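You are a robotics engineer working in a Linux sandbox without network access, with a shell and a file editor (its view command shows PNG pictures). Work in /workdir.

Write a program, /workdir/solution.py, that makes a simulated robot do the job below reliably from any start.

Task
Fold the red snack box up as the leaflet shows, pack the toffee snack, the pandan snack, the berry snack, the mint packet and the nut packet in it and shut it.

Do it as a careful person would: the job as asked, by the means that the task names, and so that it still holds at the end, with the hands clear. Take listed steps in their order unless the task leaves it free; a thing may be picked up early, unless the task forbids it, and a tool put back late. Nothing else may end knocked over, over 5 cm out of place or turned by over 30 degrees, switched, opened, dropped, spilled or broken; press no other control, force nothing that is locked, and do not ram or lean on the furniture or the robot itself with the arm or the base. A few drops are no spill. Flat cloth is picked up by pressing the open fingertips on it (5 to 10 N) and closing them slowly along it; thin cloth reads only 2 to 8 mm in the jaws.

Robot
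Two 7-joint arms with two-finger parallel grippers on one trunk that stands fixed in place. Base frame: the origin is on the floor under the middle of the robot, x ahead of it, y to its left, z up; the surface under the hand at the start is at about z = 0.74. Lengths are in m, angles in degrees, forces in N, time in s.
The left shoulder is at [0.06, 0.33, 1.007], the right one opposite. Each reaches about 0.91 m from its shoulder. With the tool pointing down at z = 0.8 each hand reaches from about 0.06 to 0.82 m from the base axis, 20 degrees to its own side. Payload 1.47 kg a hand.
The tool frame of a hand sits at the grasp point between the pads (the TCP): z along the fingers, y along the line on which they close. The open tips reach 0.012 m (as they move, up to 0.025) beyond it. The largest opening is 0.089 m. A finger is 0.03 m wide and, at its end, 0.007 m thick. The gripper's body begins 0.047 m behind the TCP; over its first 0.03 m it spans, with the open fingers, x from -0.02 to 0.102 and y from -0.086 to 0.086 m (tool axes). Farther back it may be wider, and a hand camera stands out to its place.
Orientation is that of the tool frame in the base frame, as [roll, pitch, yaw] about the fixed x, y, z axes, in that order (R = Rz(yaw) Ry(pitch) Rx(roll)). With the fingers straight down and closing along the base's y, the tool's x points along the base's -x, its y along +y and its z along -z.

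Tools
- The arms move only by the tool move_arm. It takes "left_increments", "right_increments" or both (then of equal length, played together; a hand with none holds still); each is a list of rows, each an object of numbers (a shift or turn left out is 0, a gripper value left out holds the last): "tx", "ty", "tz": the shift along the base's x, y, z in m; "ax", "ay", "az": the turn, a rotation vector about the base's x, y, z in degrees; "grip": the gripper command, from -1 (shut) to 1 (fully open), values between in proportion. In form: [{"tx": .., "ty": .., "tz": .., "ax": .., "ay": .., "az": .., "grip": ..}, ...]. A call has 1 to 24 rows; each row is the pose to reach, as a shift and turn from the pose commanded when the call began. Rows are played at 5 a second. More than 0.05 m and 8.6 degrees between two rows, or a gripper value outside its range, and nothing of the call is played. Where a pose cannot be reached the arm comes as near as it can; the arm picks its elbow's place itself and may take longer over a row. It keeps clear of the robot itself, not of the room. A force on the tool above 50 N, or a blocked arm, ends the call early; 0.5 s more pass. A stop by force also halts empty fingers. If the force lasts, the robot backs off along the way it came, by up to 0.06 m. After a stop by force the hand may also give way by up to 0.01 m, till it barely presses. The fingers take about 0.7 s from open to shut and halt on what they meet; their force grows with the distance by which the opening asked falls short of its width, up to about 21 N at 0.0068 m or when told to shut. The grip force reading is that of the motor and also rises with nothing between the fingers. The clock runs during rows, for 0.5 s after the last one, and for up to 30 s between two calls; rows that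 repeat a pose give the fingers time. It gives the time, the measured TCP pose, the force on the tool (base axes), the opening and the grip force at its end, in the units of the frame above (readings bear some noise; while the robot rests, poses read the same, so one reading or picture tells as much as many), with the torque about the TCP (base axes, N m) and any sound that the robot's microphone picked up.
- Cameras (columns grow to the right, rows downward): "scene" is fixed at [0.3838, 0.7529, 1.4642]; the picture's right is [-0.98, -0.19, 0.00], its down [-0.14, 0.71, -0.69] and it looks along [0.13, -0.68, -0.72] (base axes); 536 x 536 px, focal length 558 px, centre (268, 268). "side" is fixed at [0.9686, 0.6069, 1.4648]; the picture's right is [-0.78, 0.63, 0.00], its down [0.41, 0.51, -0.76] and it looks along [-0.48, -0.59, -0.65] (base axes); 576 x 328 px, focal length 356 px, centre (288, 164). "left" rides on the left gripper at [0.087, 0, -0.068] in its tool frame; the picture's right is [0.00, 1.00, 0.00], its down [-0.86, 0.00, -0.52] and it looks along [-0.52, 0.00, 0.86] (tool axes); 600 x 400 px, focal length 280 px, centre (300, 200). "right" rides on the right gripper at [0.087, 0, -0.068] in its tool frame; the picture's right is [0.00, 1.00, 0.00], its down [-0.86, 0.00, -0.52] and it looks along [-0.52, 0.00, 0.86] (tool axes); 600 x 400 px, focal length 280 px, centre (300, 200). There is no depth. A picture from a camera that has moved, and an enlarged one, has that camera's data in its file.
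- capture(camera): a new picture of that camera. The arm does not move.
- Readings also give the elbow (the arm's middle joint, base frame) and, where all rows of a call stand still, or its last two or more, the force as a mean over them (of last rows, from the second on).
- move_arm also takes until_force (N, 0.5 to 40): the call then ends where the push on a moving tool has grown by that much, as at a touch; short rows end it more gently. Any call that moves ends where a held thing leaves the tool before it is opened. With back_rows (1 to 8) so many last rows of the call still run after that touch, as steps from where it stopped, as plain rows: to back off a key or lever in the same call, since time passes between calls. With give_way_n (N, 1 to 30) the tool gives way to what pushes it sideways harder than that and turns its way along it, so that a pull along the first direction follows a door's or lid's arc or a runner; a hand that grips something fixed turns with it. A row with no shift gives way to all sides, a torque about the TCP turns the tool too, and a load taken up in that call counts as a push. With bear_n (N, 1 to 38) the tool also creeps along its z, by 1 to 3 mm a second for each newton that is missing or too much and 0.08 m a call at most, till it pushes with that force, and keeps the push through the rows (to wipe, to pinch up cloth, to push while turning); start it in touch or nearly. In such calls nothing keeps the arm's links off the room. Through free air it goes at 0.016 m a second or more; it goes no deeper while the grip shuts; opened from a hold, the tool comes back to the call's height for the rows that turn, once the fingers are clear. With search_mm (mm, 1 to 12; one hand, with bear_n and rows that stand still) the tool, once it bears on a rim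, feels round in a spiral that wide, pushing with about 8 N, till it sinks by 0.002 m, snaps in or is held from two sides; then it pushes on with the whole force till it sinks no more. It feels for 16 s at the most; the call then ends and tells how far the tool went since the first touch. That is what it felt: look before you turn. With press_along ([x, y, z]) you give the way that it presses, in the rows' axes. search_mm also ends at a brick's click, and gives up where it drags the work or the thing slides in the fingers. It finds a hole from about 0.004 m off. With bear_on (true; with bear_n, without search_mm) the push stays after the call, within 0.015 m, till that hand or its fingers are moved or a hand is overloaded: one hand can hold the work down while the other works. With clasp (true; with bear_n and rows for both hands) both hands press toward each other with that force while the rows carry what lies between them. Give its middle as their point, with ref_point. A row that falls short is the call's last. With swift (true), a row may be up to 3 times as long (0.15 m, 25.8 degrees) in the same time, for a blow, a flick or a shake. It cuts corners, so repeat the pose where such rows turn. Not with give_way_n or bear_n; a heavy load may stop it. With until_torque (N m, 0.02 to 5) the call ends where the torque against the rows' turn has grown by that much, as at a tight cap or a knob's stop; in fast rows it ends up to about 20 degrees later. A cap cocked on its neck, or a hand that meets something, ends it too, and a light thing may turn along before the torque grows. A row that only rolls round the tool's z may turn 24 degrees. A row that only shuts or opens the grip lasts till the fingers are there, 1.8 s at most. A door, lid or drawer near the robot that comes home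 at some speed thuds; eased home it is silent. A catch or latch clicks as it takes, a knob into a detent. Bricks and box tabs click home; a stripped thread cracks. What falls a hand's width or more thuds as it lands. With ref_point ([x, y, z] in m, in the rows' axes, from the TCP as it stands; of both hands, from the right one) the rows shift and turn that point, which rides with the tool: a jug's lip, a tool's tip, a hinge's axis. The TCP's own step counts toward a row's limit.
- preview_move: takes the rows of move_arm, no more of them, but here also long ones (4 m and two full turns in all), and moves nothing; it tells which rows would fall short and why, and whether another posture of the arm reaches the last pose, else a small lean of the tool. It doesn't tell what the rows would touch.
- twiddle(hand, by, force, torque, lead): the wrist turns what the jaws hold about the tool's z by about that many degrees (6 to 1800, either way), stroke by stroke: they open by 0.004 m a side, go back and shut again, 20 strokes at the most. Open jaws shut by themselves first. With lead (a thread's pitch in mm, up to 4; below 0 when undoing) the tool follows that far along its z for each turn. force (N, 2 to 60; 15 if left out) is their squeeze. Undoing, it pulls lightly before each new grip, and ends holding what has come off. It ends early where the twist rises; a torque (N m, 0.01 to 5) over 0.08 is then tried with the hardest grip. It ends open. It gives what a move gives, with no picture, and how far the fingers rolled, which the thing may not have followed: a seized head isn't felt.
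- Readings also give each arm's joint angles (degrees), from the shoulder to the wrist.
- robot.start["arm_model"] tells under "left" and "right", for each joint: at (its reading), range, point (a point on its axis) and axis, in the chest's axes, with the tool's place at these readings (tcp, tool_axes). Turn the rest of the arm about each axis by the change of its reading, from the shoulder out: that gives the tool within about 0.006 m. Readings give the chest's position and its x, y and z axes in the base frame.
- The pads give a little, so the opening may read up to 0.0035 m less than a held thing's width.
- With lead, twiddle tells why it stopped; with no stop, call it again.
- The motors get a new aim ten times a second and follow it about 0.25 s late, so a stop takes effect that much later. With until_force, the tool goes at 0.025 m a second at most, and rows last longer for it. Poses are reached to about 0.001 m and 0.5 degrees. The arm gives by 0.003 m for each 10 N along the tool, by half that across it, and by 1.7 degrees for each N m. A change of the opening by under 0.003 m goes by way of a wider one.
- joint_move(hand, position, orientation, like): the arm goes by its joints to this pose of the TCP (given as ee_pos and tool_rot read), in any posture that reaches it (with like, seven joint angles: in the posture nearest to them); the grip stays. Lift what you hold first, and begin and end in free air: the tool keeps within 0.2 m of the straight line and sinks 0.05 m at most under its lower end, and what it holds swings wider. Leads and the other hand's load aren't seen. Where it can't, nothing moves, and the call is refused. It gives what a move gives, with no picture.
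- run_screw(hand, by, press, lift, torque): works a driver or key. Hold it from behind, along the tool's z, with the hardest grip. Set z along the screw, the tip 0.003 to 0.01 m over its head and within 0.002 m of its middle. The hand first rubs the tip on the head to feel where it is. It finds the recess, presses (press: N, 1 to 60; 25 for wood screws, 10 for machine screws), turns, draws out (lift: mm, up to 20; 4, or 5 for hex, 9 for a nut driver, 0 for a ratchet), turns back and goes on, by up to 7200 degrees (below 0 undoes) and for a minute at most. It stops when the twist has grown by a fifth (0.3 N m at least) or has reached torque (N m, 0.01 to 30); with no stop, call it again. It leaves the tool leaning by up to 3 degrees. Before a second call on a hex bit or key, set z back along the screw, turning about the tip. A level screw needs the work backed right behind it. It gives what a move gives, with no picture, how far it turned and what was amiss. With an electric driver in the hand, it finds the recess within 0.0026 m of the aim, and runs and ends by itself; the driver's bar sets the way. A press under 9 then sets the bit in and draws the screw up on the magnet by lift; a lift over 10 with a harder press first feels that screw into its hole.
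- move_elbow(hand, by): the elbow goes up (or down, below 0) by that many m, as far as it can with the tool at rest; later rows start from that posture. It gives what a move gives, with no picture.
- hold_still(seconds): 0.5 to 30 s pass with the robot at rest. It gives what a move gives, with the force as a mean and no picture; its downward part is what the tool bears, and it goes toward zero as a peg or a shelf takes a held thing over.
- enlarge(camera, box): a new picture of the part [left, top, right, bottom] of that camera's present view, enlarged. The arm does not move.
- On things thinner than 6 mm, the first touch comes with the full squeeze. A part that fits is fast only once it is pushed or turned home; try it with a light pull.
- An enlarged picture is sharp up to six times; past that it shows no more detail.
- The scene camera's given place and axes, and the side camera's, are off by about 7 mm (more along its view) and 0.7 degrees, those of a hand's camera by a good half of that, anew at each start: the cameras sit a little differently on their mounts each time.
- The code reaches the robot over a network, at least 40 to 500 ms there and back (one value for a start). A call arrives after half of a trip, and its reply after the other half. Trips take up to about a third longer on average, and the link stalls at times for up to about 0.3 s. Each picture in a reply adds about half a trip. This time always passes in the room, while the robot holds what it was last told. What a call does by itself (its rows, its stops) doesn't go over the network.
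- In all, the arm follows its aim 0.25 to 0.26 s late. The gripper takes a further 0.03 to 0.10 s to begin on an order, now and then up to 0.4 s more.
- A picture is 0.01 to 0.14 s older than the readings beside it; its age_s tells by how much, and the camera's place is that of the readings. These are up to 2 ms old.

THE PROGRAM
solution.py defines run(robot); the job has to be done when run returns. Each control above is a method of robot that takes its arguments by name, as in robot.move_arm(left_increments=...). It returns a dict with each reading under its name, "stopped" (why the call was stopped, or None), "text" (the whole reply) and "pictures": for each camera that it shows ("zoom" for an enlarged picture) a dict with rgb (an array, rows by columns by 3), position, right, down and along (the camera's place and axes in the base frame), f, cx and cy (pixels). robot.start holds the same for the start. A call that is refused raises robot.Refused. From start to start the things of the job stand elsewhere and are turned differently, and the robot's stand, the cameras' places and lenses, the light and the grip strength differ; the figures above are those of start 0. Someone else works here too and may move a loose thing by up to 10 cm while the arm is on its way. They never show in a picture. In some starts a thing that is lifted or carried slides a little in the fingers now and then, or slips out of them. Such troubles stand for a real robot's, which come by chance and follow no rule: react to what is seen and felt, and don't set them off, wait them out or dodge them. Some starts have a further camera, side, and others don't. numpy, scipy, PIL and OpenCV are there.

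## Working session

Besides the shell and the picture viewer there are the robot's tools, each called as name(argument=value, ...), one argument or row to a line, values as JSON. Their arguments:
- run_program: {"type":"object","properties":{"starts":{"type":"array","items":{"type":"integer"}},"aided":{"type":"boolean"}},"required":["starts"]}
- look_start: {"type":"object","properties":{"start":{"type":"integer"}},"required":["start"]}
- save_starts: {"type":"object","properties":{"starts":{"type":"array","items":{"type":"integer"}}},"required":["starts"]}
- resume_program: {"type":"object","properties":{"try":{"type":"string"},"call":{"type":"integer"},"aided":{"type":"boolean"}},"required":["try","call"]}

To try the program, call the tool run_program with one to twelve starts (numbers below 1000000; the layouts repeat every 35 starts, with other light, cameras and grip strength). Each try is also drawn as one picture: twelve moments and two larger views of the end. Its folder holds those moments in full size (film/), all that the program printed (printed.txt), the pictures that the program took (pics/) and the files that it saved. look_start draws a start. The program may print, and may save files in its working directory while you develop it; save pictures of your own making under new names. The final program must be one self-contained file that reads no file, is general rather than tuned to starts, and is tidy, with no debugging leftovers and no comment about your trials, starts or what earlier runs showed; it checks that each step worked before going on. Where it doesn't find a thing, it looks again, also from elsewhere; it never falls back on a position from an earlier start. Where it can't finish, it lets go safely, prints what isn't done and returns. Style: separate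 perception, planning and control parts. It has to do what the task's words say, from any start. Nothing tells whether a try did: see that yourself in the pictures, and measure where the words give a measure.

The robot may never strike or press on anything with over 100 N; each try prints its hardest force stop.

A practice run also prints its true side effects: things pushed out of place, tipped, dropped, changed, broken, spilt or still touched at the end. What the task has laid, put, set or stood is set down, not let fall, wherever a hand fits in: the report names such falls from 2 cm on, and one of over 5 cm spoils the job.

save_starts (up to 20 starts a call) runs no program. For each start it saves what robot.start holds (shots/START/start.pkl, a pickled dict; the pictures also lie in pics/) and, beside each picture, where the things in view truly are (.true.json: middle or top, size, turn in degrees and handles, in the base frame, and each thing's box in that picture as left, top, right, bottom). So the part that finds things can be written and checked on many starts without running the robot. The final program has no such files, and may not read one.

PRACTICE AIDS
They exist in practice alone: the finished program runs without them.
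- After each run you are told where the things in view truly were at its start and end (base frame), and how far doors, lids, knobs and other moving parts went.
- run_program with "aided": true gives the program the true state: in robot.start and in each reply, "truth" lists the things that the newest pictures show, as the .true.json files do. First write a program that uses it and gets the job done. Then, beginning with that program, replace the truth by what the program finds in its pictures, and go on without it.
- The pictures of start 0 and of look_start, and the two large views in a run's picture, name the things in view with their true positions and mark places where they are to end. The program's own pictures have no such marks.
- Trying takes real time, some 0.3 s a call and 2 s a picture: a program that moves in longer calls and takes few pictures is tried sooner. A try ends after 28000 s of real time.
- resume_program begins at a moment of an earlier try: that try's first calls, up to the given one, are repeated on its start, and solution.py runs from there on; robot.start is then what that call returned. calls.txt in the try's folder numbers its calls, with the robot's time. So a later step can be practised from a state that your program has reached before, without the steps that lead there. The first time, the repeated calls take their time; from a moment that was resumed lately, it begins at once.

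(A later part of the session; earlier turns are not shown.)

run_program(
  starts=[3],
  aided=true,
)

```text
start 3: the program ran to its end; ended at 376 s after 47 calls; force stops 0; side effects: snack box is still touched; picture: runs/018_start3/film.png
truly, at the start (base frame, m): red snack box middle [0.57, -0.011, 0.741], turned 8.0 degrees; toffee snack middle [0.435, -0.213, 0.749], turned -6.0 degrees; red snack box inside top [0.57, -0.009, 0.743], turned 8.0 degrees; pandan snack middle [0.514, -0.358, 0.749], turned -91.0 degrees; berry snack middle [0.667, -0.256, 0.749], turned 157.0 degrees; mint packet middle [0.499, 0.465, 0.749], turned 154.0 degrees; nut packet middle [0.58, 0.44, 0.75], turned 95.0 degrees; red snack box left front ear middle [0.469, -0.134, 0.741], turned to -0.0 degrees (shut 90.0, open 0.0); red snack box left lid wing middle [0.432, 0.186, 0.741], turned to 0.0 degrees (shut 90.0, open 0.0); red snack box left back ear middle [0.437, 0.079, 0.741], turned to 0.0 degrees (shut 90.0, open 0.0); red snack box left side middle [0.453, -0.028, 0.741], turned to 0.0 degrees (shut 90.0, open 0.0); red snack box wall top middle [0.59, -0.147, 0.741], turned to -0.0 degrees (shut 90.0, open 0.0); red snack box inner wall middle [0.595, -0.176, 0.741], turned to -0.0 degrees (shut 90.0, open 0.0); red snack box front wall middle [0.586, -0.118, 0.741], turned to -0.0 degrees (shut 90.0, open 0.0); red snack box lid middle [0.539, 0.198, 0.741], turned to 0.0 degrees (shut 90.0, open 0.0); red snack box back wall middle [0.554, 0.097, 0.741], turned to -0.0 degrees (shut 90.0, open 0.0)
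truly, at the end (base frame, m): red snack box middle [0.575, -0.014, 0.741], turned 8.0 degrees; toffee snack middle [0.435, -0.213, 0.749], turned -6.0 degrees; red snack box inside top [0.574, -0.012, 0.743], turned 8.0 degrees; pandan snack middle [0.514, -0.358, 0.749], turned -91.0 degrees; berry snack middle [0.667, -0.256, 0.749], turned 157.0 degrees; mint packet middle [0.499, 0.465, 0.749], turned 154.0 degrees; nut packet middle [0.58, 0.44, 0.75], turned 95.0 degrees; red snack box left side middle [0.478, -0.028, 0.768], turned to 77.6 degrees (shut 90.0, open 0.0); red snack box right side middle [0.691, 0.003, 0.742], turned to 0.2 degrees (shut 90.0, open 0.0); red snack box back wall middle [0.559, 0.093, 0.741], turned to 0.1 degrees (shut 90.0, open 0.0); red snack box left back ear middle [0.463, 0.078, 0.767], turned to 0.1 degrees (shut 90.0, open 0.0); red snack box right back ear middle [0.676, 0.11, 0.742], turned to 0.3 degrees (shut 90.0, open 0.0); red snack box front wall middle [0.59, -0.121, 0.742], turned to 0.0 degrees (shut 90.0, open 0.0); red snack box left front ear middle [0.494, -0.134, 0.767], turned to 0.0 degrees (shut 90.0, open 0.0); red snack box right front ear middle [0.707, -0.103, 0.742], turned to -0.0 degrees (shut 90.0, open 0.0); red snack box wall top middle [0.595, -0.151, 0.742], turned to -0.0 degrees (shut 90.0, open 0.0)
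truly, parts that move: red snack box left front ear turns from 90 (shut) to 0 (open) degrees: -0 at the start, -0 to -0 on the way, 0 at the end; red snack box left lid wing turns from 90 (shut) to 0 (open) degrees: 0 at the start, 0 to 0 on the way, 0 at the end; red snack box left back ear turns from 90 (shut) to 0 (open) degrees: 0 at the start, 0 to 0.1 on the way, 0.1 at the end; red snack box left side turns from 90 (shut) to 0 (open) degrees: 0 at the start, 0 to 131.3 on the way, 77.6 at the end; red snack box wall top turns from 90 (shut) to 0 (open) degrees: -0 at the start, -0 to -0 on the way, -0 at the end; red snack box inner wall turns from 90 (shut) to 0 (open) degrees: -0 at the start, -0 to -0 on the way, -0 at the end; red snack box front wall turns from 90 (shut) to 0 (open) degrees: -0 at the start, -0 to -0 on the way, 0 at the end; red snack box lid turns from 90 (shut) to 0 (open) degrees: 0 at the start, 0 to 0 on the way, 0 at the end
 -143.9,0.1 f-5.3,3.8 M-0.21 |lift -128.0,34.9 f-11.8,3.4 M0.27 ls=40.9|set -149.0,10.0 f-0.3,0.3 M-0.01 ls=15.6| -89.5,41.5 f-3.4,-2.1 M0.13 ls=89.1|
90+0 -89.4,41.5 f-3.8,-1.0 M0.15 ls=89.2|w -89.4,41.5 f-3.8,-1.0 M0.15 ls=89.2|ls=47.3|
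90+30 -88.7,43.3 f-3.2,-0.6 M0.13 ls=90.0|w -88.5,43.5 f-2.7,-1.3 M0.11 ls=90.0|ls=52.1|
130+0 -60.4,36.0 f-2.6,1.1 M0.12 ls=129.6|w -60.4,36.0 f-2.6,1.1 M0.12 ls=129.6|ls=67.5|
130+10 -59.8,34.7 f-1.1,1.8 M0.09 ls=131.3|w -60.4,34.5 f-1.7,2.5 M0.14 ls=131.1|ls=77.6|
130+20 -60.1,35.3 f-1.6,1.4 M0.10 ls=130.9|w -60.4,35.3 f-1.3,2.5 M0.12 ls=130.6|ls=77.6|
130+30 -60.0,35.4 f-2.1,2.2 M0.14 ls=130.6|w -60.2,35.4 f-1.5,1.6 M0.10 ls=130.6|ls=77.6|
130+60 -60.3,35.1 f0.5,2.7 M0.07 ls=130.9|w -60.9,34.7 f-1.4,2.8 M0.13 ls=130.8|ls=77.6|
130+120 -61.6,35.3 f-3.2,0.5 M0.12 ls=129.4|w -61.2,35.7 f-2.4,1.7 M0.13 ls=129.3|ls=77.6
```

```bash
cd /workdir
for r in runs/0*; do echo $r $(stat -c %y $r/solution.py | cut -c12-19) $(stat -c %y $r/film.png | cut -c12-19) $(stat -c %w $r | cut -c12-19) $(tail -1 $r/calls.txt); done | tail -12; head -16 runs/018_start3/calls.txt | tr '\n' ';'
```

```text
runs/007_start3 14:35:04 00:00:00 14:35:04 28 70.9 s hold_still
runs/008_start3 14:37:59 00:00:00 14:37:59 53 79.8 s move_arm
runs/009_start3 14:41:15 00:00:00 14:41:15 33 78.3 s hold_still
runs/010_start3 14:45:25 00:00:00 14:45:25 39 83.6 s hold_still
runs/011_start3 14:49:04 00:00:00 14:49:04 39 85.8 s hold_still
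runs/012_start3 14:52:39 00:00:00 14:52:39 71 112.0 s move_arm
runs/013_start3 14:58:25 00:00:00 14:58:25 41 97.5 s hold_still
runs/014_start3 15:02:09 00:00:00 15:02:09 38 94.7 s hold_still
runs/015_start3 15:06:22 00:00:00 15:06:22 52 281.4 s hold_still
runs/016_start3 15:15:44 00:00:00 15:15:44 19 41.6 s move_arm
runs/017_start3 15:18:15 00:00:00 15:18:15 50 268.4 s hold_still
runs/018_start3 15:38:58 00:00:00 15:38:58 47 375.9 s move_arm
1 1.6 s move_arm;2 6.2 s joint_move;3 8.5 s joint_move;4 10.1 s move_arm;5 12.0 s move_arm;6 12.3 s enlarge;7 13.6 s move_arm;8 15.0 s move_arm;9 17.8 s move_arm;10 23.3 s move_arm;11 25.6 s move_arm;12 31.0 s move_arm;13 32.4 s move_arm;14 34.5 s move_arm;15 37.3 s move_arm;16 38.7 s move_arm;
```

```bash
cd /workdir; ls; cat lib.py
```

```text
__pycache__
lay.py
lib.py
ortho.py
pics
runs
sheet.py
shots
solution.py
start0
t.py
import numpy as np, math
from scipy.spatial.transform import Rotation as Rot
A=np.array
def rpy(v): return Rot.from_euler('xyz',v,degrees=True).as_matrix()
def rv(v): return Rot.from_rotvec(v,degrees=True).as_matrix()
def unit(v): v=A(v,float); return v/np.linalg.norm(v)
def frame(z,x=None,y=None):
    z=unit(z)
    if x is not None:
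        x=A(x,float); x=unit(x-z*(x@z)); y=np.cross(z,x)
    else:
        y=A(y,float); y=unit(y-z*(y@z)); x=np.cross(y,z)
    return np.column_stack([x,y,z])
DOWN=frame([0,0,-1],x=[-1,0,0])
class Bot:
    def __init__(s,robot):
        s.r=robot; s.last=robot.start; s.cmd={}; s.truth={}; s.take(robot.start)
        for h in('left','right'): s.sync(h)
    def take(s,r):
        if 'left_ee_pos' in r: s.last=r
        for t in r.get('truth',[]) or []: s.truth[t['name'].replace('red snack box ','')]=t
        return r
    def sync(s,h): s.cmd[h]=(A(s.last[h+'_ee_pos']),rpy(s.last[h+'_tool_rot']))
    def pose(s,h): return A(s.last[h+'_ee_pos']),rpy(s.last[h+'_tool_rot'])
    def force(s,h): return A(s.last[h+'_wrist_force'])
    def play(s,paths,step=0.04,turn=7.5,**kw):
        """paths: hand -> list of (pos,R,grip) of equal length; played in sync"""
        hs=list(paths); n=len(paths[hs[0]]); rows={h:[] for h in hs}
        prev={h:s.cmd[h] for h in hs}
        for i in range(n):
            k=1
            for h in hs:
                p,R,g=paths[h][i]; p0,R0=prev[h]
                k=max(k,math.ceil(np.linalg.norm(p-p0)/step),math.ceil(np.degrees(Rot.from_matrix(R@R0.T).magnitude())/turn))
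            for h in hs:
                p,R,g=paths[h][i]; p0,R0=prev[h]; w=Rot.from_matrix(R@R0.T).as_rotvec()
                for j in range(1,k+1): rows[h].append((p0+(p-p0)*j/k,Rot.from_rotvec(w*j/k).as_matrix()@R0,g))
                prev[h]=(p,R)
        N=len(rows[hs[0]])
        for a in range(0,N,24):
            args={}
            for h in hs:
                p0,R0=s.cmd[h]; L=[]
                for p,R,g in rows[h][a:a+24]:
                    d=p-p0; w=Rot.from_matrix(R@R0.T).as_rotvec(degrees=True)
                    row=dict(zip(('tx','ty','tz','ax','ay','az'),map(float,[*d,*w])))
                    if g is not None: row['grip']=float(g)
                    L.append(row)
                args[h+'_increments']=L
            r=s.take(s.r.move_arm(**args,**kw))
            for h in hs:
                s.cmd[h]=rows[h][min(a+24,N)-1][:2]
                if r['stopped'] or np.linalg.norm(s.pose(h)[0]-s.cmd[h][0])>0.01:
                    print('  !',h,str(r['stopped'])[:70],'off',np.round(s.pose(h)[0]-s.cmd[h][0],4)); s.sync(h)
            if r['stopped']: break
        return r
    def go(s,h,p,R=None,g=None,**kw):
        return s.play({h:[(A(p,float),s.cmd[h][1] if R is None else R,g)]},**kw)
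def gw(w): return w/0.089*2-1
def project(pic,P):
    d=np.atleast_2d(P)-pic['position']; z=d@pic['along']
    return np.column_stack([pic['cx']+pic['f']*(d@pic['right'])/z,pic['cy']+pic['f']*(d@pic['down'])/z])
def zoom(b,cam,P,half):
    pic=b.r.start['pictures'].get(cam) if not hasattr(b,'cams') else b.cams[cam]
    u,v=project(pic,P)[0]; H,W=pic['rgb'].shape[:2]
    hw=half*W/H
    u=min(max(u,hw),W-hw); v=min(max(v,half),H-half)
    return b.take(b.r.enlarge(camera=cam,box=[int(u-hw),int(v-half),int(u+hw),int(v+half)]))
def tip(w): return 0.012-0.042+math.sqrt(0.055**2-(w/2-0.009)**2)
class Arm:
    def __init__(s,start,h):
        m=start['arm_model'][h]; c=A(start['chest position']); s.q0=A(m['at']); s.lim=A(m['range'])
        s.pt=A(m['point'])+c; s.ax=A([unit(a) for a in m['axis']]); s.p0=A(m['tcp'])+c
        s.R0=Rot.from_matrix(A(m['tool_axes']).T).as_matrix()
        s.K=[A([[0,-a[2],a[1]],[a[2],0,-a[0]],[-a[1],a[0],0]]) for a in s.ax]
    def fk(s,q):
        R=np.eye(3); t=np.zeros(3); P=[];X=[]
        for i,d in enumerate(np.radians(q-s.q0)):
            P.append(R@s.pt[i]+t); X.append(R@s.ax[i])
            Ri=np.eye(3)+math.sin(d)*s.K[i]+(1-math.cos(d))*s.K[i]@s.K[i]
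            t=t+R@(s.pt[i]-Ri@s.pt[i]); R=R@Ri
        return R@s.p0+t,R@s.R0,A(P),A(X)
    def ik(s,p,R,q=None,n=80):
        if q is None:
            az=np.degrees(math.atan2(p[1]-s.pt[0][1],p[0]-s.pt[0][0]))*s.ax[0][2]
            best=None
            for j7 in(-120,0,120):
                r=s.ik(p,R,A([az,20,0,90,0,70,j7],float))
                if best is None or r[1]+1e-6*abs(r[0][6])<best[1]+1e-6*abs(best[0][6]): best=r
            return best
        q=A(q,float)
        for it in range(n):
            pp,RR,P,X=s.fk(q); e=np.r_[p-pp,0.3*Rot.from_matrix(R@RR.T).as_rotvec()]
            J=np.vstack([np.cross(X,pp-P).T,0.3*X.T]); Ji=J.T@np.linalg.inv(J@J.T+1e-4*np.eye(6))
            z=np.zeros(7); z[2]=-0.3*np.radians(q[2])*(it<n-15)
            d=Ji@e+z-Ji@(J@z); d*=min(1,0.3/np.abs(d).max()) if np.abs(d).max()>0 else 1
            q=np.clip(q+np.degrees(d),s.lim[:,0]+3,s.lim[:,1]-3)
        return q,np.linalg.norm(e)
def jump(b,h,p,R):
    if not hasattr(b,'arms'): b.arms={k:Arm(b.r.start,k) for k in('left','right')}
    q,e=b.arms[h].ik(A(p),R)
    r=b.take(b.r.joint_move(hand=h,position=[float(x) for x in p],orientation=[float(x) for x in Rot.from_matrix(R).as_euler('xyz',degrees=True)],like=[float(x) for x in q]))
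    b.sync(h)
    return r
def angles(b,r=None):
    T=r['truth'] if r else b.truth.values()
    return ' '.join(f"{''.join(w[0] for w in t['name'].split()[3:])}={t['now']:.1f}" for t in T if 'now' in t and abs(t['now'])>1.5)
def boxpose(b):
    t=b.truth['red snack box']; return A(t['centre'][:2]+[0.74]),rv([0,0,t['yaw']])
def st(b,h):
    L=b.last; return f"{h[0]} p{np.round(b.pose(h)[0]*1000,1)} f{L[h+'_wrist_force']} w{L[h+'_grip_width']}"
def still(b,h,n=3,**kw): return b.play({h:[(*b.cmd[h],None)]*n},**kw)
def creep(b,h,p,R=None,n=3,**kw):
    R=b.cmd[h][1] if R is None else R
    return b.play({h:[(A(p),R,None)]*n},**kw)
```

```bash
cd /workdir; cat solution.py; cat ortho.py; cat sheet.py; cat lay.py; python lay.py
```

```text
import sys; sys.path.insert(0,'/workdir')
from lib import *
def run(robot):
    b=Bot(robot); c,B=boxpose(b)
    W=lambda x,y,z: c+B@A([x,y,z])
    RL=B@rv([0,15,0])@frame([0,0,-1],x=[1,0,0]); RR=B@frame([0,0,-1],x=[-1,0,0])
    T=lambda p,R,l=0.0243: p-R[:,2]*l
    b.play({'left':[(*b.cmd['left'],1)],'right':[(*b.cmd['right'],-1)]})
    jump(b,'left',T(W(0.04,0.02,0.15),RL),RL); jump(b,'right',T(W(-0.17,-0.0,0.15),RR),RR)
    b.play({'left':[(T(W(0.04,0.01,0.009),RL,0.012),RL,1)],'right':[(T(W(-0.17,-0.0,0.02),RR),RR,-1)]})
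    r=still(b,'left',5,bear_n=30,bear_on=True,press_along=[-0.3,0,-1])
    zoom(b,'scene',W(-0.13,0,0.01),45); out=[]; c,B=boxpose(b)
    def rep(tag,loc):
        p,Rm=b.pose('right'); q=(p+Rm@A(loc)-c)@B*1000; f=b.force('right')@B
        M=(-f[0]*(q[2]-1.5)-f[2]*(-91.5-q[0]))/1000
        out.append(f"{tag} {q[0]:.1f},{q[2]:.1f} f{f[0]:.1f},{f[2]:.1f} M{M:.2f} {angles(b)}")
    R=RR; loc=[-0.015,0,0.0243]
    def P(x,z,lean=0):
        Rl=B@rv([0,1-lean,0])@B.T@RR
        return W(x,0,z)-Rl@A(loc),Rl,None
    b.play({'right':[P(-0.150,0.03),P(-0.150,0.003)]})
    b.play({'right':[P(-0.150,-0.002)]*3})
    b.play({'right':[P(-0.141,-0.002)]},step=0.001); rep('',loc)
    ax=[float(v) for v in B[:,0]]
    b.play({'right':[P(-0.141,-0.002)]*5+[P(-0.141+0.053-math.sqrt(0.053**2-z*z),z-0.002) for z in np.arange(0.002,0.04,0.002)]},bear_n=13,press_along=ax); rep('lift',loc)
    b.sync('right')
    b.play({'right':[P(-0.16,0.03),P(-0.155,0.009,15)]},step=0.01); rep('set',loc)
    if b.truth['left side']['now']<8: print(out); return
    def arc(th,r=0.04):
        t=np.radians(th)
        return P(-0.0915-r*np.cos(t)-0.0015*np.sin(t),r*np.sin(t)+0.0015*(1-np.cos(t)),15)
    b.play({'right':[P(-0.135,0.012,15),P(-0.125,0.022,15),P(-0.11,0.034,15),arc(80),arc(90),arc(90),arc(90)]},step=0.004); rep('',loc)
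    for top,wait in ((90,0),(90,30),(130,0),(130,10),(130,20),(130,30),(130,60),(130,120)):
        ths=tuple(range(90,top+1,5)); b.play({'right':[arc(t) for t in ths+ths[-1:]*2]}); rep(f'\n{top}+{wait}',loc)
        while wait: b.take(robot.hold_still(seconds=min(30,wait))); wait-=min(30,wait)
        rep('w',loc)
        ths=tuple(range(top,94,-10)); b.play({'right':[arc(t) for t in ths+(90,)]+[P(-0.15,0.035,15)]},step=0.01); out.append(angles(b))
        b.play({'right':[P(-0.105,0.035,15)]},step=0.005)
    b.play({'right':[P(-0.14,0.04,15)]},step=0.01)
    print('|'.join(out))
import json,pickle,numpy as np,cv2
from lib import *
from PIL import Image
def load(f):
    d=json.load(open(f[:-4]+'.json')); d={k:A(v) if isinstance(v,list) else v for k,v in d.items()}
    d['rgb']=A(Image.open(f).convert('RGB')); return d
def ortho(pic,c,yaw,xr,yr,res,z=0.7415):
    xs=np.arange(xr[0],xr[1],res); ys=np.arange(yr[0],yr[1],res)
    X,Y=np.meshgrid(xs,ys,indexing='ij')   # rows: x, cols: y
    R=rv([0,0,yaw]); P=np.stack([X,Y,0*X],-1).reshape(-1,3)@R.T+A([c[0],c[1],z])
    uv=project(pic,P).reshape(*X.shape,2).astype(np.float32)-0.5
    return cv2.remap(pic['rgb'],uv[...,0],uv[...,1],cv2.INTER_LINEAR)
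def truth(s):
    import glob
    th={}
    for f in glob.glob(f'/workdir/shots/{s}/pics/*.true.json'):
        for t in json.load(open(f))['things']: th[t['name'].replace('red snack box ','')]=t
    return th
if __name__=='__main__':
    im=np.zeros((7*250,5*350,3),np.uint8)
    for s in range(35):
        d=pickle.load(open(f'shots/{s}/start.pkl','rb')); b=truth(s)['red snack box']
        o=ortho(d['pictures']['scene'],[0,0],0,(0.2,1.2),(-0.7,0.7),0.004)[:250,:350].copy()
        for x in range(0,250,25): o[x,::10]=255
        cv2.putText(o,str(s),(5,20),0,0.7,(255,255,0),2)
        im[(s//5)*250:(s//5+1)*250,(s%5)*350:(s%5+1)*350]=o
    Image.fromarray(im).save('pics/a.jpg',quality=88)
import sys,glob
from PIL import Image,ImageDraw
# sheet.py cols scale files...
cols=int(sys.argv[1]); sc=float(sys.argv[2]); fs=sys.argv[3:]
ims=[Image.open(f).convert('RGB') for f in fs]
ims=[i.resize((int(i.width*sc),int(i.height*sc)),Image.LANCZOS) for i in ims]
w=max(i.width for i in ims); h=max(i.height for i in ims)
im=Image.new('RGB',(w*cols,h*((len(ims)+cols-1)//cols)))
for k,(i,f) in enumerate(zip(ims,fs)):
    ImageDraw.Draw(i).text((3,3),f.split('/')[-1][:-4],fill='yellow'); im.paste(i,((k%cols)*w,(k//cols)*h))
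im.save('/workdir/pics/a.jpg',quality=90); print(im.size)
import json,glob,pickle,numpy as np
from PIL import Image,ImageDraw
for s in range(35):
    th={}
    for f in glob.glob(f'shots/{s}/pics/*.true.json'):
        for t in json.load(open(f))['things']: th[t['name']]=t
    d=pickle.load(open(f'shots/{s}/start.pkl','rb'))
    b=th['red snack box']
    print(s,'box',b['centre'],b['size'],b['yaw'],'|',' '.join(f"{n[:3]}({th[n]['centre'][0]:.2f},{th[n]['centre'][1]:.2f},{th[n]['yaw']:.0f})" for n in ['toffee snack','pandan snack','berry snack','mint packet','nut packet'] if n in th), 'side' in d['pictures'], d['chest position'], [n for n in th if 'box' not in n and 'snack' not in n and 'packet' not in n])
for k in range(3):
    im=Image.new('RGB',(4*450,3*450))
    for i in range(12):
        s=k*12+i
        if s>=35: break
        d=pickle.load(open(f'shots/{s}/start.pkl','rb'))
        a=Image.fromarray(d['pictures']['scene']['rgb']).resize((450,450)); ImageDraw.Draw(a).text((5,5),str(s),fill='yellow')
        im.paste(a,((i%4)*450,(i//4)*450))
    im.save(f'pics/sheet{k}.jpg',quality=90)
0 box [0.535, 0.119, 0.741] [0.183, 0.163, 0.003] -176.0 | tof(0.69,-0.41,133) pan(0.43,-0.39,-42) ber(0.43,-0.24,86) min(0.37,0.37,16) nut(0.72,0.30,128) True [0.0001, 0.0002, 1.0069] []
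1 box [0.465, 0.045, 0.741] [0.183, 0.163, 0.003] -4.0 | tof(0.53,-0.34,90) pan(0.41,-0.32,142) ber(0.64,-0.25,-45) min(0.37,0.38,-159) nut(0.49,0.54,-150) True [-0.0001, -0.0, 1.007] []
2 box [0.625, 0.04, 0.741] [0.183, 0.163, 0.003] 9.0 | tof(0.51,-0.27,-83) pan(0.57,-0.26,-90) ber(0.66,-0.22,22) min(0.55,0.50,-172) nut(0.76,0.51,53) True [0.0, -0.0, 1.0069] []
3 box [0.57, -0.011, 0.741] [0.183, 0.163, 0.003] 8.0 | tof(0.43,-0.21,-6) pan(0.51,-0.36,-91) ber(0.67,-0.26,157) min(0.50,0.47,154) nut(0.58,0.44,95) True [0.0, 0.0001, 1.007] []
4 box [0.649, -0.008, 0.741] [0.183, 0.163, 0.003] -5.0 | tof(0.54,-0.32,126) pan(0.69,-0.30,-89) ber(0.77,-0.23,-100) min(0.78,0.43,10) nut(0.64,0.42,114) True [0.0, -0.0, 1.0069] []
5 box [0.452, 0.141, 0.741] [0.183, 0.163, 0.003] 16.0 | tof(0.38,-0.19,60) pan(0.59,-0.30,88) ber(0.54,-0.10,85) min(0.60,0.42,-1) nut(0.47,0.64,142) True [0.0001, -0.0, 1.007] []
6 box [0.475, -0.057, 0.741] [0.183, 0.163, 0.003] 14.0 | tof(0.46,-0.34,-69) pan(0.63,-0.32,-80) ber(0.49,-0.47,82) min(0.57,0.31,96) nut(0.38,0.32,110) True [0.0002, 0.0, 1.0069] []
7 box [0.616, -0.033, 0.741] [0.183, 0.163, 0.003] 22.0 | tof(0.46,-0.27,-96) pan(0.54,-0.33,-85) ber(0.68,-0.29,-8) min(0.55,0.41,-161) nut(0.71,0.35,-79) True [-0.0002, 0.0, 1.0069] []
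8 box [0.608, -0.101, 0.741] [0.183, 0.163, 0.003] 5.0 | tof(0.52,-0.31,103) pan(0.77,-0.36,-98) ber(0.64,-0.39,149) min(0.75,0.43,-143) nut(0.71,0.27,-153) True [-0.0001, -0.0001, 1.007] []
9 box [0.527, -0.016, 0.741] [0.183, 0.163, 0.003] 12.0 | tof(0.43,-0.29,105) pan(0.52,-0.30,99) ber(0.64,-0.28,7) min(0.51,0.45,-160) nut(0.67,0.32,68) True [0.0, 0.0001, 1.0071] []
10 box [0.556, 0.188, 0.741] [0.183, 0.163, 0.003] 176.0 | tof(0.66,-0.40,-41) pan(0.77,-0.23,-178) ber(0.56,-0.25,-145) min(0.58,0.45,30) nut(0.49,0.46,53) True [-0.0001, 0.0, 1.0071] []
11 box [0.6, -0.017, 0.741] [0.183, 0.163, 0.003] 0.0 | tof(0.80,-0.22,-97) pan(0.58,-0.40,79) ber(0.72,-0.39,123) min(0.75,0.50,-25) nut(0.70,0.35,-66) True [0.0001, 0.0002, 1.0072] []
12 box [0.658, -0.124, 0.741] [0.183, 0.163, 0.003] 8.0 | tof(0.69,-0.42,-176) pan(0.87,-0.28,142) ber(0.58,-0.40,60) min(0.57,0.36,13) nut(0.68,0.35,-14) True [0.0, -0.0001, 1.0071] []
13 box [0.636, 0.115, 0.741] [0.183, 0.163, 0.003] -26.0 | tof(0.51,-0.18,92) pan(0.69,-0.31,5) ber(0.73,-0.16,3) min(0.65,0.55,-35) nut(0.48,0.48,-103) True [0.0002, -0.0, 1.007] []
14 box [0.503, -0.019, 0.741] [0.183, 0.163, 0.003] 22.0 | tof(0.39,-0.29,81) pan(0.53,-0.32,-46) ber(0.66,-0.22,-158) min(0.53,0.39,-10) nut(0.64,0.39,87) True [-0.0001, -0.0001, 1.0069] []
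15 box [0.624, 0.059, 0.741] [0.183, 0.163, 0.003] 4.0 | tof(0.56,-0.23,-136) pan(0.53,-0.36,-149) ber(0.77,-0.29,-48) min(0.47,0.38,-80) nut(0.79,0.47,-11) True [0.0002, -0.0002, 1.0069] []
16 box [0.639, -0.01, 0.741] [0.183, 0.163, 0.003] 166.0 | tof(0.64,-0.39,180) pan(0.54,-0.45,-78) ber(0.81,-0.44,146) min(0.60,0.33,134) nut(0.74,0.26,-67) True [-0.0001, 0.0, 1.007] []
17 box [0.518, -0.028, 0.741] [0.183, 0.163, 0.003] 22.0 | tof(0.41,-0.39,89) pan(0.54,-0.30,-23) ber(0.68,-0.33,-176) min(0.46,0.41,-105) nut(0.62,0.25,-58) True [0.0, -0.0001, 1.007] []
18 box [0.543, 0.016, 0.741] [0.183, 0.163, 0.003] 34.0 | tof(0.42,-0.40,-115) pan(0.54,-0.36,70) ber(0.67,-0.28,-126) min(0.52,0.40,89) nut(0.63,0.34,-59) True [-0.0, 0.0001, 1.0073] []
19 box [0.603, -0.002, 0.741] [0.183, 0.163, 0.003] 11.0 | tof(0.51,-0.21,-94) pan(0.67,-0.27,-86) ber(0.80,-0.25,1) min(0.53,0.40,-75) nut(0.62,0.44,-38) True [-0.0, 0.0, 1.0071] []
20 box [0.564, 0.114, 0.741] [0.183, 0.163, 0.003] 37.0 | tof(0.48,-0.22,-60) pan(0.68,-0.24,-68) ber(0.71,-0.11,71) min(0.63,0.46,-165) nut(0.74,0.53,-124) True [-0.0001, 0.0, 1.0068] []
21 box [0.509, -0.02, 0.741] [0.183, 0.163, 0.003] -170.0 | tof(0.48,-0.52,-2) pan(0.40,-0.38,-72) ber(0.67,-0.42,89) min(0.39,0.30,-107) nut(0.52,0.33,52) True [0.0, 0.0, 1.007] []
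22 box [0.58, -0.018, 0.741] [0.183, 0.163, 0.003] 30.0 | tof(0.57,-0.30,110) pan(0.54,-0.46,-47) ber(0.78,-0.31,-54) min(0.47,0.43,-170) nut(0.69,0.25,-87) True [0.0, -0.0, 1.007] []
23 box [0.618, 0.033, 0.741] [0.183, 0.163, 0.003] -24.0 | tof(0.64,-0.41,62) pan(0.54,-0.24,-13) ber(0.74,-0.26,-95) min(0.71,0.53,-68) nut(0.62,0.46,-64) True [-0.0, 0.0001, 1.007] []
24 box [0.566, -0.125, 0.741] [0.183, 0.163, 0.003] 5.0 | tof(0.74,-0.33,-175) pan(0.58,-0.40,-171) ber(0.57,-0.51,-113) min(0.53,0.38,59) nut(0.62,0.34,-140) True [0.0, -0.0, 1.0071] []
25 box [0.491, -0.093, 0.741] [0.183, 0.163, 0.003] -15.0 | tof(0.39,-0.38,116) pan(0.50,-0.42,-111) ber(0.61,-0.46,87) min(0.66,0.33,98) nut(0.39,0.28,176) True [0.0001, 0.0, 1.0069] []
26 box [0.597, 0.016, 0.741] [0.183, 0.163, 0.003] -12.0 | tof(0.56,-0.23,2) pan(0.65,-0.37,167) ber(0.76,-0.21,-176) min(0.46,0.30,50) nut(0.60,0.54,-44) True [-0.0002, -0.0001, 1.007] []
27 box [0.593, -0.135, 0.741] [0.183, 0.163, 0.003] 12.0 | tof(0.76,-0.39,-62) pan(0.57,-0.55,3) ber(0.65,-0.41,116) min(0.49,0.26,-53) nut(0.70,0.26,-116) True [-0.0001, -0.0001, 1.0071] []
28 box [0.479, 0.086, 0.741] [0.183, 0.163, 0.003] 31.0 | tof(0.38,-0.26,-76) pan(0.53,-0.29,-80) ber(0.62,-0.26,40) min(0.46,0.49,-148) nut(0.64,0.41,-8) True [-0.0001, 0.0001, 1.007] []
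29 box [0.545, 0.028, 0.741] [0.183, 0.163, 0.003] -10.0 | tof(0.49,-0.27,53) pan(0.68,-0.36,-68) ber(0.68,-0.21,-113) min(0.69,0.41,-86) nut(0.77,0.48,-85) True [-0.0, 0.0, 1.007] []
30 box [0.513, 0.028, 0.741] [0.183, 0.163, 0.003] 33.0 | tof(0.48,-0.39,-172) pan(0.42,-0.26,93) ber(0.62,-0.26,-128) min(0.57,0.36,-155) nut(0.63,0.44,-81) True [-0.0, -0.0001, 1.0068] []
31 box [0.534, -0.062, 0.741] [0.183, 0.163, 0.003] -4.0 | tof(0.50,-0.44,-60) pan(0.81,-0.37,-138) ber(0.62,-0.38,91) min(0.55,0.34,47) nut(0.60,0.49,-25) True [0.0001, -0.0001, 1.0069] []
32 box [0.657, -0.036, 0.741] [0.183, 0.163, 0.003] -7.0 | tof(0.49,-0.31,78) pan(0.50,-0.54,-56) ber(0.64,-0.40,69) min(0.49,0.36,34) nut(0.42,0.03,102) True [-0.0002, -0.0001, 1.007] []
33 box [0.58, -0.169, 0.741] [0.183, 0.163, 0.003] -13.0 | tof(0.67,-0.51,-101) pan(0.48,-0.46,90) ber(0.80,-0.37,-14) min(0.51,0.35,66) nut(0.53,0.44,85) True [-0.0001, 0.0001, 1.0069] []
34 box [0.526, 0.035, 0.741] [0.183, 0.163, 0.003] 14.0 | tof(0.43,-0.24,-57) pan(0.62,-0.36,-91) ber(0.72,-0.28,113) min(0.46,0.46,78) nut(0.65,0.45,-36) True [0.0, 0.0, 1.0069] []
```

View /workdir/start0/pics/000_scene.png

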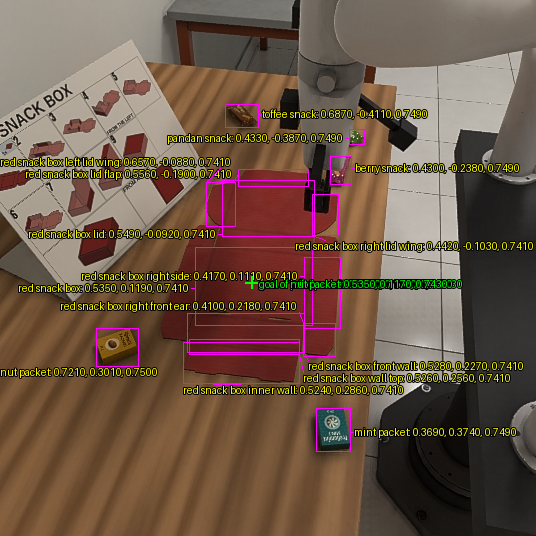

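```bash
cd /workdir; ls pics runs shots/3 shots/3/pics; cat shots/3/pics/*scene.true.json | head -c 5000
```

```text
pics:
a.jpg
sheet0.jpg
sheet1.jpg
sheet2.jpg

runs:
003_start18
004_start11
005_start11
006_start3
007_start3
008_start3
009_start3
010_start3
011_start3
012_start3
013_start3
014_start3
015_start3
016_start3
017_start3
018_start3

shots/3:
pics
start.pkl

shots/3/pics:
000_left.json
000_left.png
000_left.true.json
000_right.json
000_right.png
000_right.true.json
000_scene.json
000_scene.png
000_scene.true.json
000_side.json
000_side.png
000_side.true.json
{"time_s": 0.0, "things": [{"name": "red snack box", "centre": [0.57, -0.011, 0.741], "size": [0.183, 0.163, 0.003], "yaw": 8.0, "tilt": 0, "foot_top_z": [0.74, 0.743], "box": [231, 224, 354, 291]}, {"name": "toffee snack", "centre": [0.435, -0.213, 0.749], "size": [0.1, 0.038, 0.018], "yaw": -6.0, "tilt": 0, "foot_top_z": [0.74, 0.758], "box": [379, 216, 431, 240]}, {"name": "red snack box inside", "top": [0.57, -0.009, 0.743], "size": [0.156, 0.126], "yaw": 8.0}, {"name": "pandan snack", "centre": [0.514, -0.358, 0.749], "size": [0.1, 0.038, 0.018], "yaw": -91.0, "tilt": 0, "foot_top_z": [0.74, 0.758], "box": [384, 178, 419, 200]}, {"name": "berry snack", "centre": [0.667, -0.256, 0.749], "size": [0.1, 0.038, 0.018], "yaw": 157.0, "tilt": 0, "foot_top_z": [0.74, 0.758], "box": [303, 177, 338, 200]}, {"name": "mint packet", "centre": [0.499, 0.465, 0.749], "size": [0.04, 0.055, 0.018], "yaw": 154.0, "tilt": 0, "foot_top_z": [0.74, 0.758], "box": [129, 399, 176, 439]}, {"name": "nut packet", "centre": [0.58, 0.44, 0.75], "size": [0.04, 0.055, 0.02], "yaw": 95.0, "tilt": 0, "foot_top_z": [0.74, 0.76], "box": [100, 367, 147, 405]}, {"name": "red snack box left front ear", "centre": [0.469, -0.134, 0.741],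 "handles": [[0.483, -0.155, 0.741]], "moves": "turns", "axis": [-0.99, -0.15, 0.0], "pivot": [0.464, -0.105, 0.741], "now": -0.0, "shut_open": [90.0, 0.0], "box": [355, 232, 385, 253]}, {"name": "red snack box left lid wing", "centre": [0.432, 0.186, 0.741], "handles": [[0.414, 0.196, 0.741]], "moves": "turns", "axis": [-0.15, 0.99, 0.0], "pivot": [0.453, 0.186, 0.741], "now": 0.0, "shut_open": [90.0, 0.0], "box": [270, 308, 318, 359]}, {"name": "red snack box left back ear", "centre": [0.437, 0.079, 0.741], "handles": [[0.445, 0.102, 0.741]], "moves": "turns", "axis": [0.99, 0.15, 0.0], "pivot": [0.441, 0.049, 0.741], "now": 0.0, "shut_open": [90.0, 0.0], "box": [310, 290, 348, 315]}, {"name": "red snack box left side", "centre": [0.453, -0.028, 0.741], "moves": "turns", "axis": [-0.15, 0.99, 0.0], "pivot": [0.479, -0.024, 0.741], "now": 0.0, "shut_open": [90.0, 0.0], "box": [322, 247, 379, 298]}, {"name": "red snack box wall top", "centre": [0.59, -0.147, 0.741], "moves": "turns", "axis": [-0.99, -0.15, 0.0], "pivot": [0.59, -0.144, 0.741], "now": -0.0, "shut_open": [90.0, 0.0], "box": [282, 212, 363, 233]}, {"name": "red snack box inner wall", "centre": [0.595, -0.176, 0.741], "handles": [[0.597, -0.194, 0.741]], "moves": "turns", "axis": [-0.99, -0.15, 0.0], "pivot": [0.591, -0.15, 0.741], "now": -0.0, "shut_open": [90.0, 0.0], "box": [283, 201, 370, 231]}, {"name": "red snack box front wall", "centre": [0.586, -0.118, 0.741], "moves": "turns", "axis": [-0.99, -0.15, 0.0], "pivot": [0.582, -0.091, 0.741], "now": -0.0, "shut_open": [90.0, 0.0], "box": [270, 212, 364, 246]}, {"name": "red snack box lid", "centre": [0.539, 0.198, 0.741], "moves": "turns", "axis": [0.99, 0.15, 0.0], "pivot": [0.55, 0.123, 0.741], "now": 0.0, "shut_open": [90.0, 0.0], "box": [173, 280, 307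, 360]}, {"name": "red snack box back wall", "centre": [0.554, 0.097, 0.741], "moves": "turns", "axis": [0.99, 0.15, 0.0], "pivot": [0.558, 0.07, 0.741], "now": -0.0, "shut_open": [90.0, 0.0], "box": [217, 265, 321, 307]}]}
```

```bash
cd /workdir; ls runs/003_start18/pics runs/004_start11/pics runs/005_start11/pics; cat runs/003_start18/solution.py | head -40
```

```text
runs/003_start18/pics:
000_left.json
000_left.png
000_right.json
000_right.png
000_scene.json
000_scene.png
000_side.json
000_side.png
001_zoom.json
001_zoom.png
002_zoom.json
002_zoom.png
003_zoom.json
003_zoom.png
004_zoom.json
004_zoom.png
005_zoom.json
005_zoom.png

runs/004_start11/pics:
000_left.json
000_left.png
000_right.json
000_right.png
000_scene.json
000_scene.png
000_side.json
000_side.png
004_left.json
004_left.png
005_zoom.json
005_zoom.png
006_zoom.json
006_zoom.png
008_left.json
008_left.png
009_zoom.json
009_zoom.png
010_zoom.json
010_zoom.png
012_left.json
012_left.png
013_zoom.json
013_zoom.png
014_zoom.json
014_zoom.png
017_left.json
017_left.png
018_zoom.json
018_zoom.png
019_zoom.json
019_zoom.png

runs/005_start11/pics:
000_left.json
000_left.png
000_right.json
000_right.png
000_scene.json
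000_scene.png
000_side.json
000_side.png
008_zoom.json
008_zoom.png
011_zoom.json
011_zoom.png
015_zoom.json
015_zoom.png
019_zoom.json
019_zoom.png
022_zoom.json
022_zoom.png
026_zoom.json
026_zoom.png
import numpy as np
from PIL import Image
def run(robot):
    print([a for a in dir(robot) if not a.startswith('_')])
    for t in robot.start.get('truth',[]): print(t)
    for i,b in enumerate([(0,50,140,190),(80,40,220,180),(0,120,140,260),(80,120,220,260),(0,50,240,290)]):
        r=robot.enlarge(camera='scene',box=list(b))
        print(r.keys(), r['text'], r['pictures']['zoom']['rgb'].shape)
```

```bash
cd /workdir; python sheet.py 2 1.5 runs/003_start18/pics/00[1-4]_zoom.png
```

```text
(1608, 1608)
```

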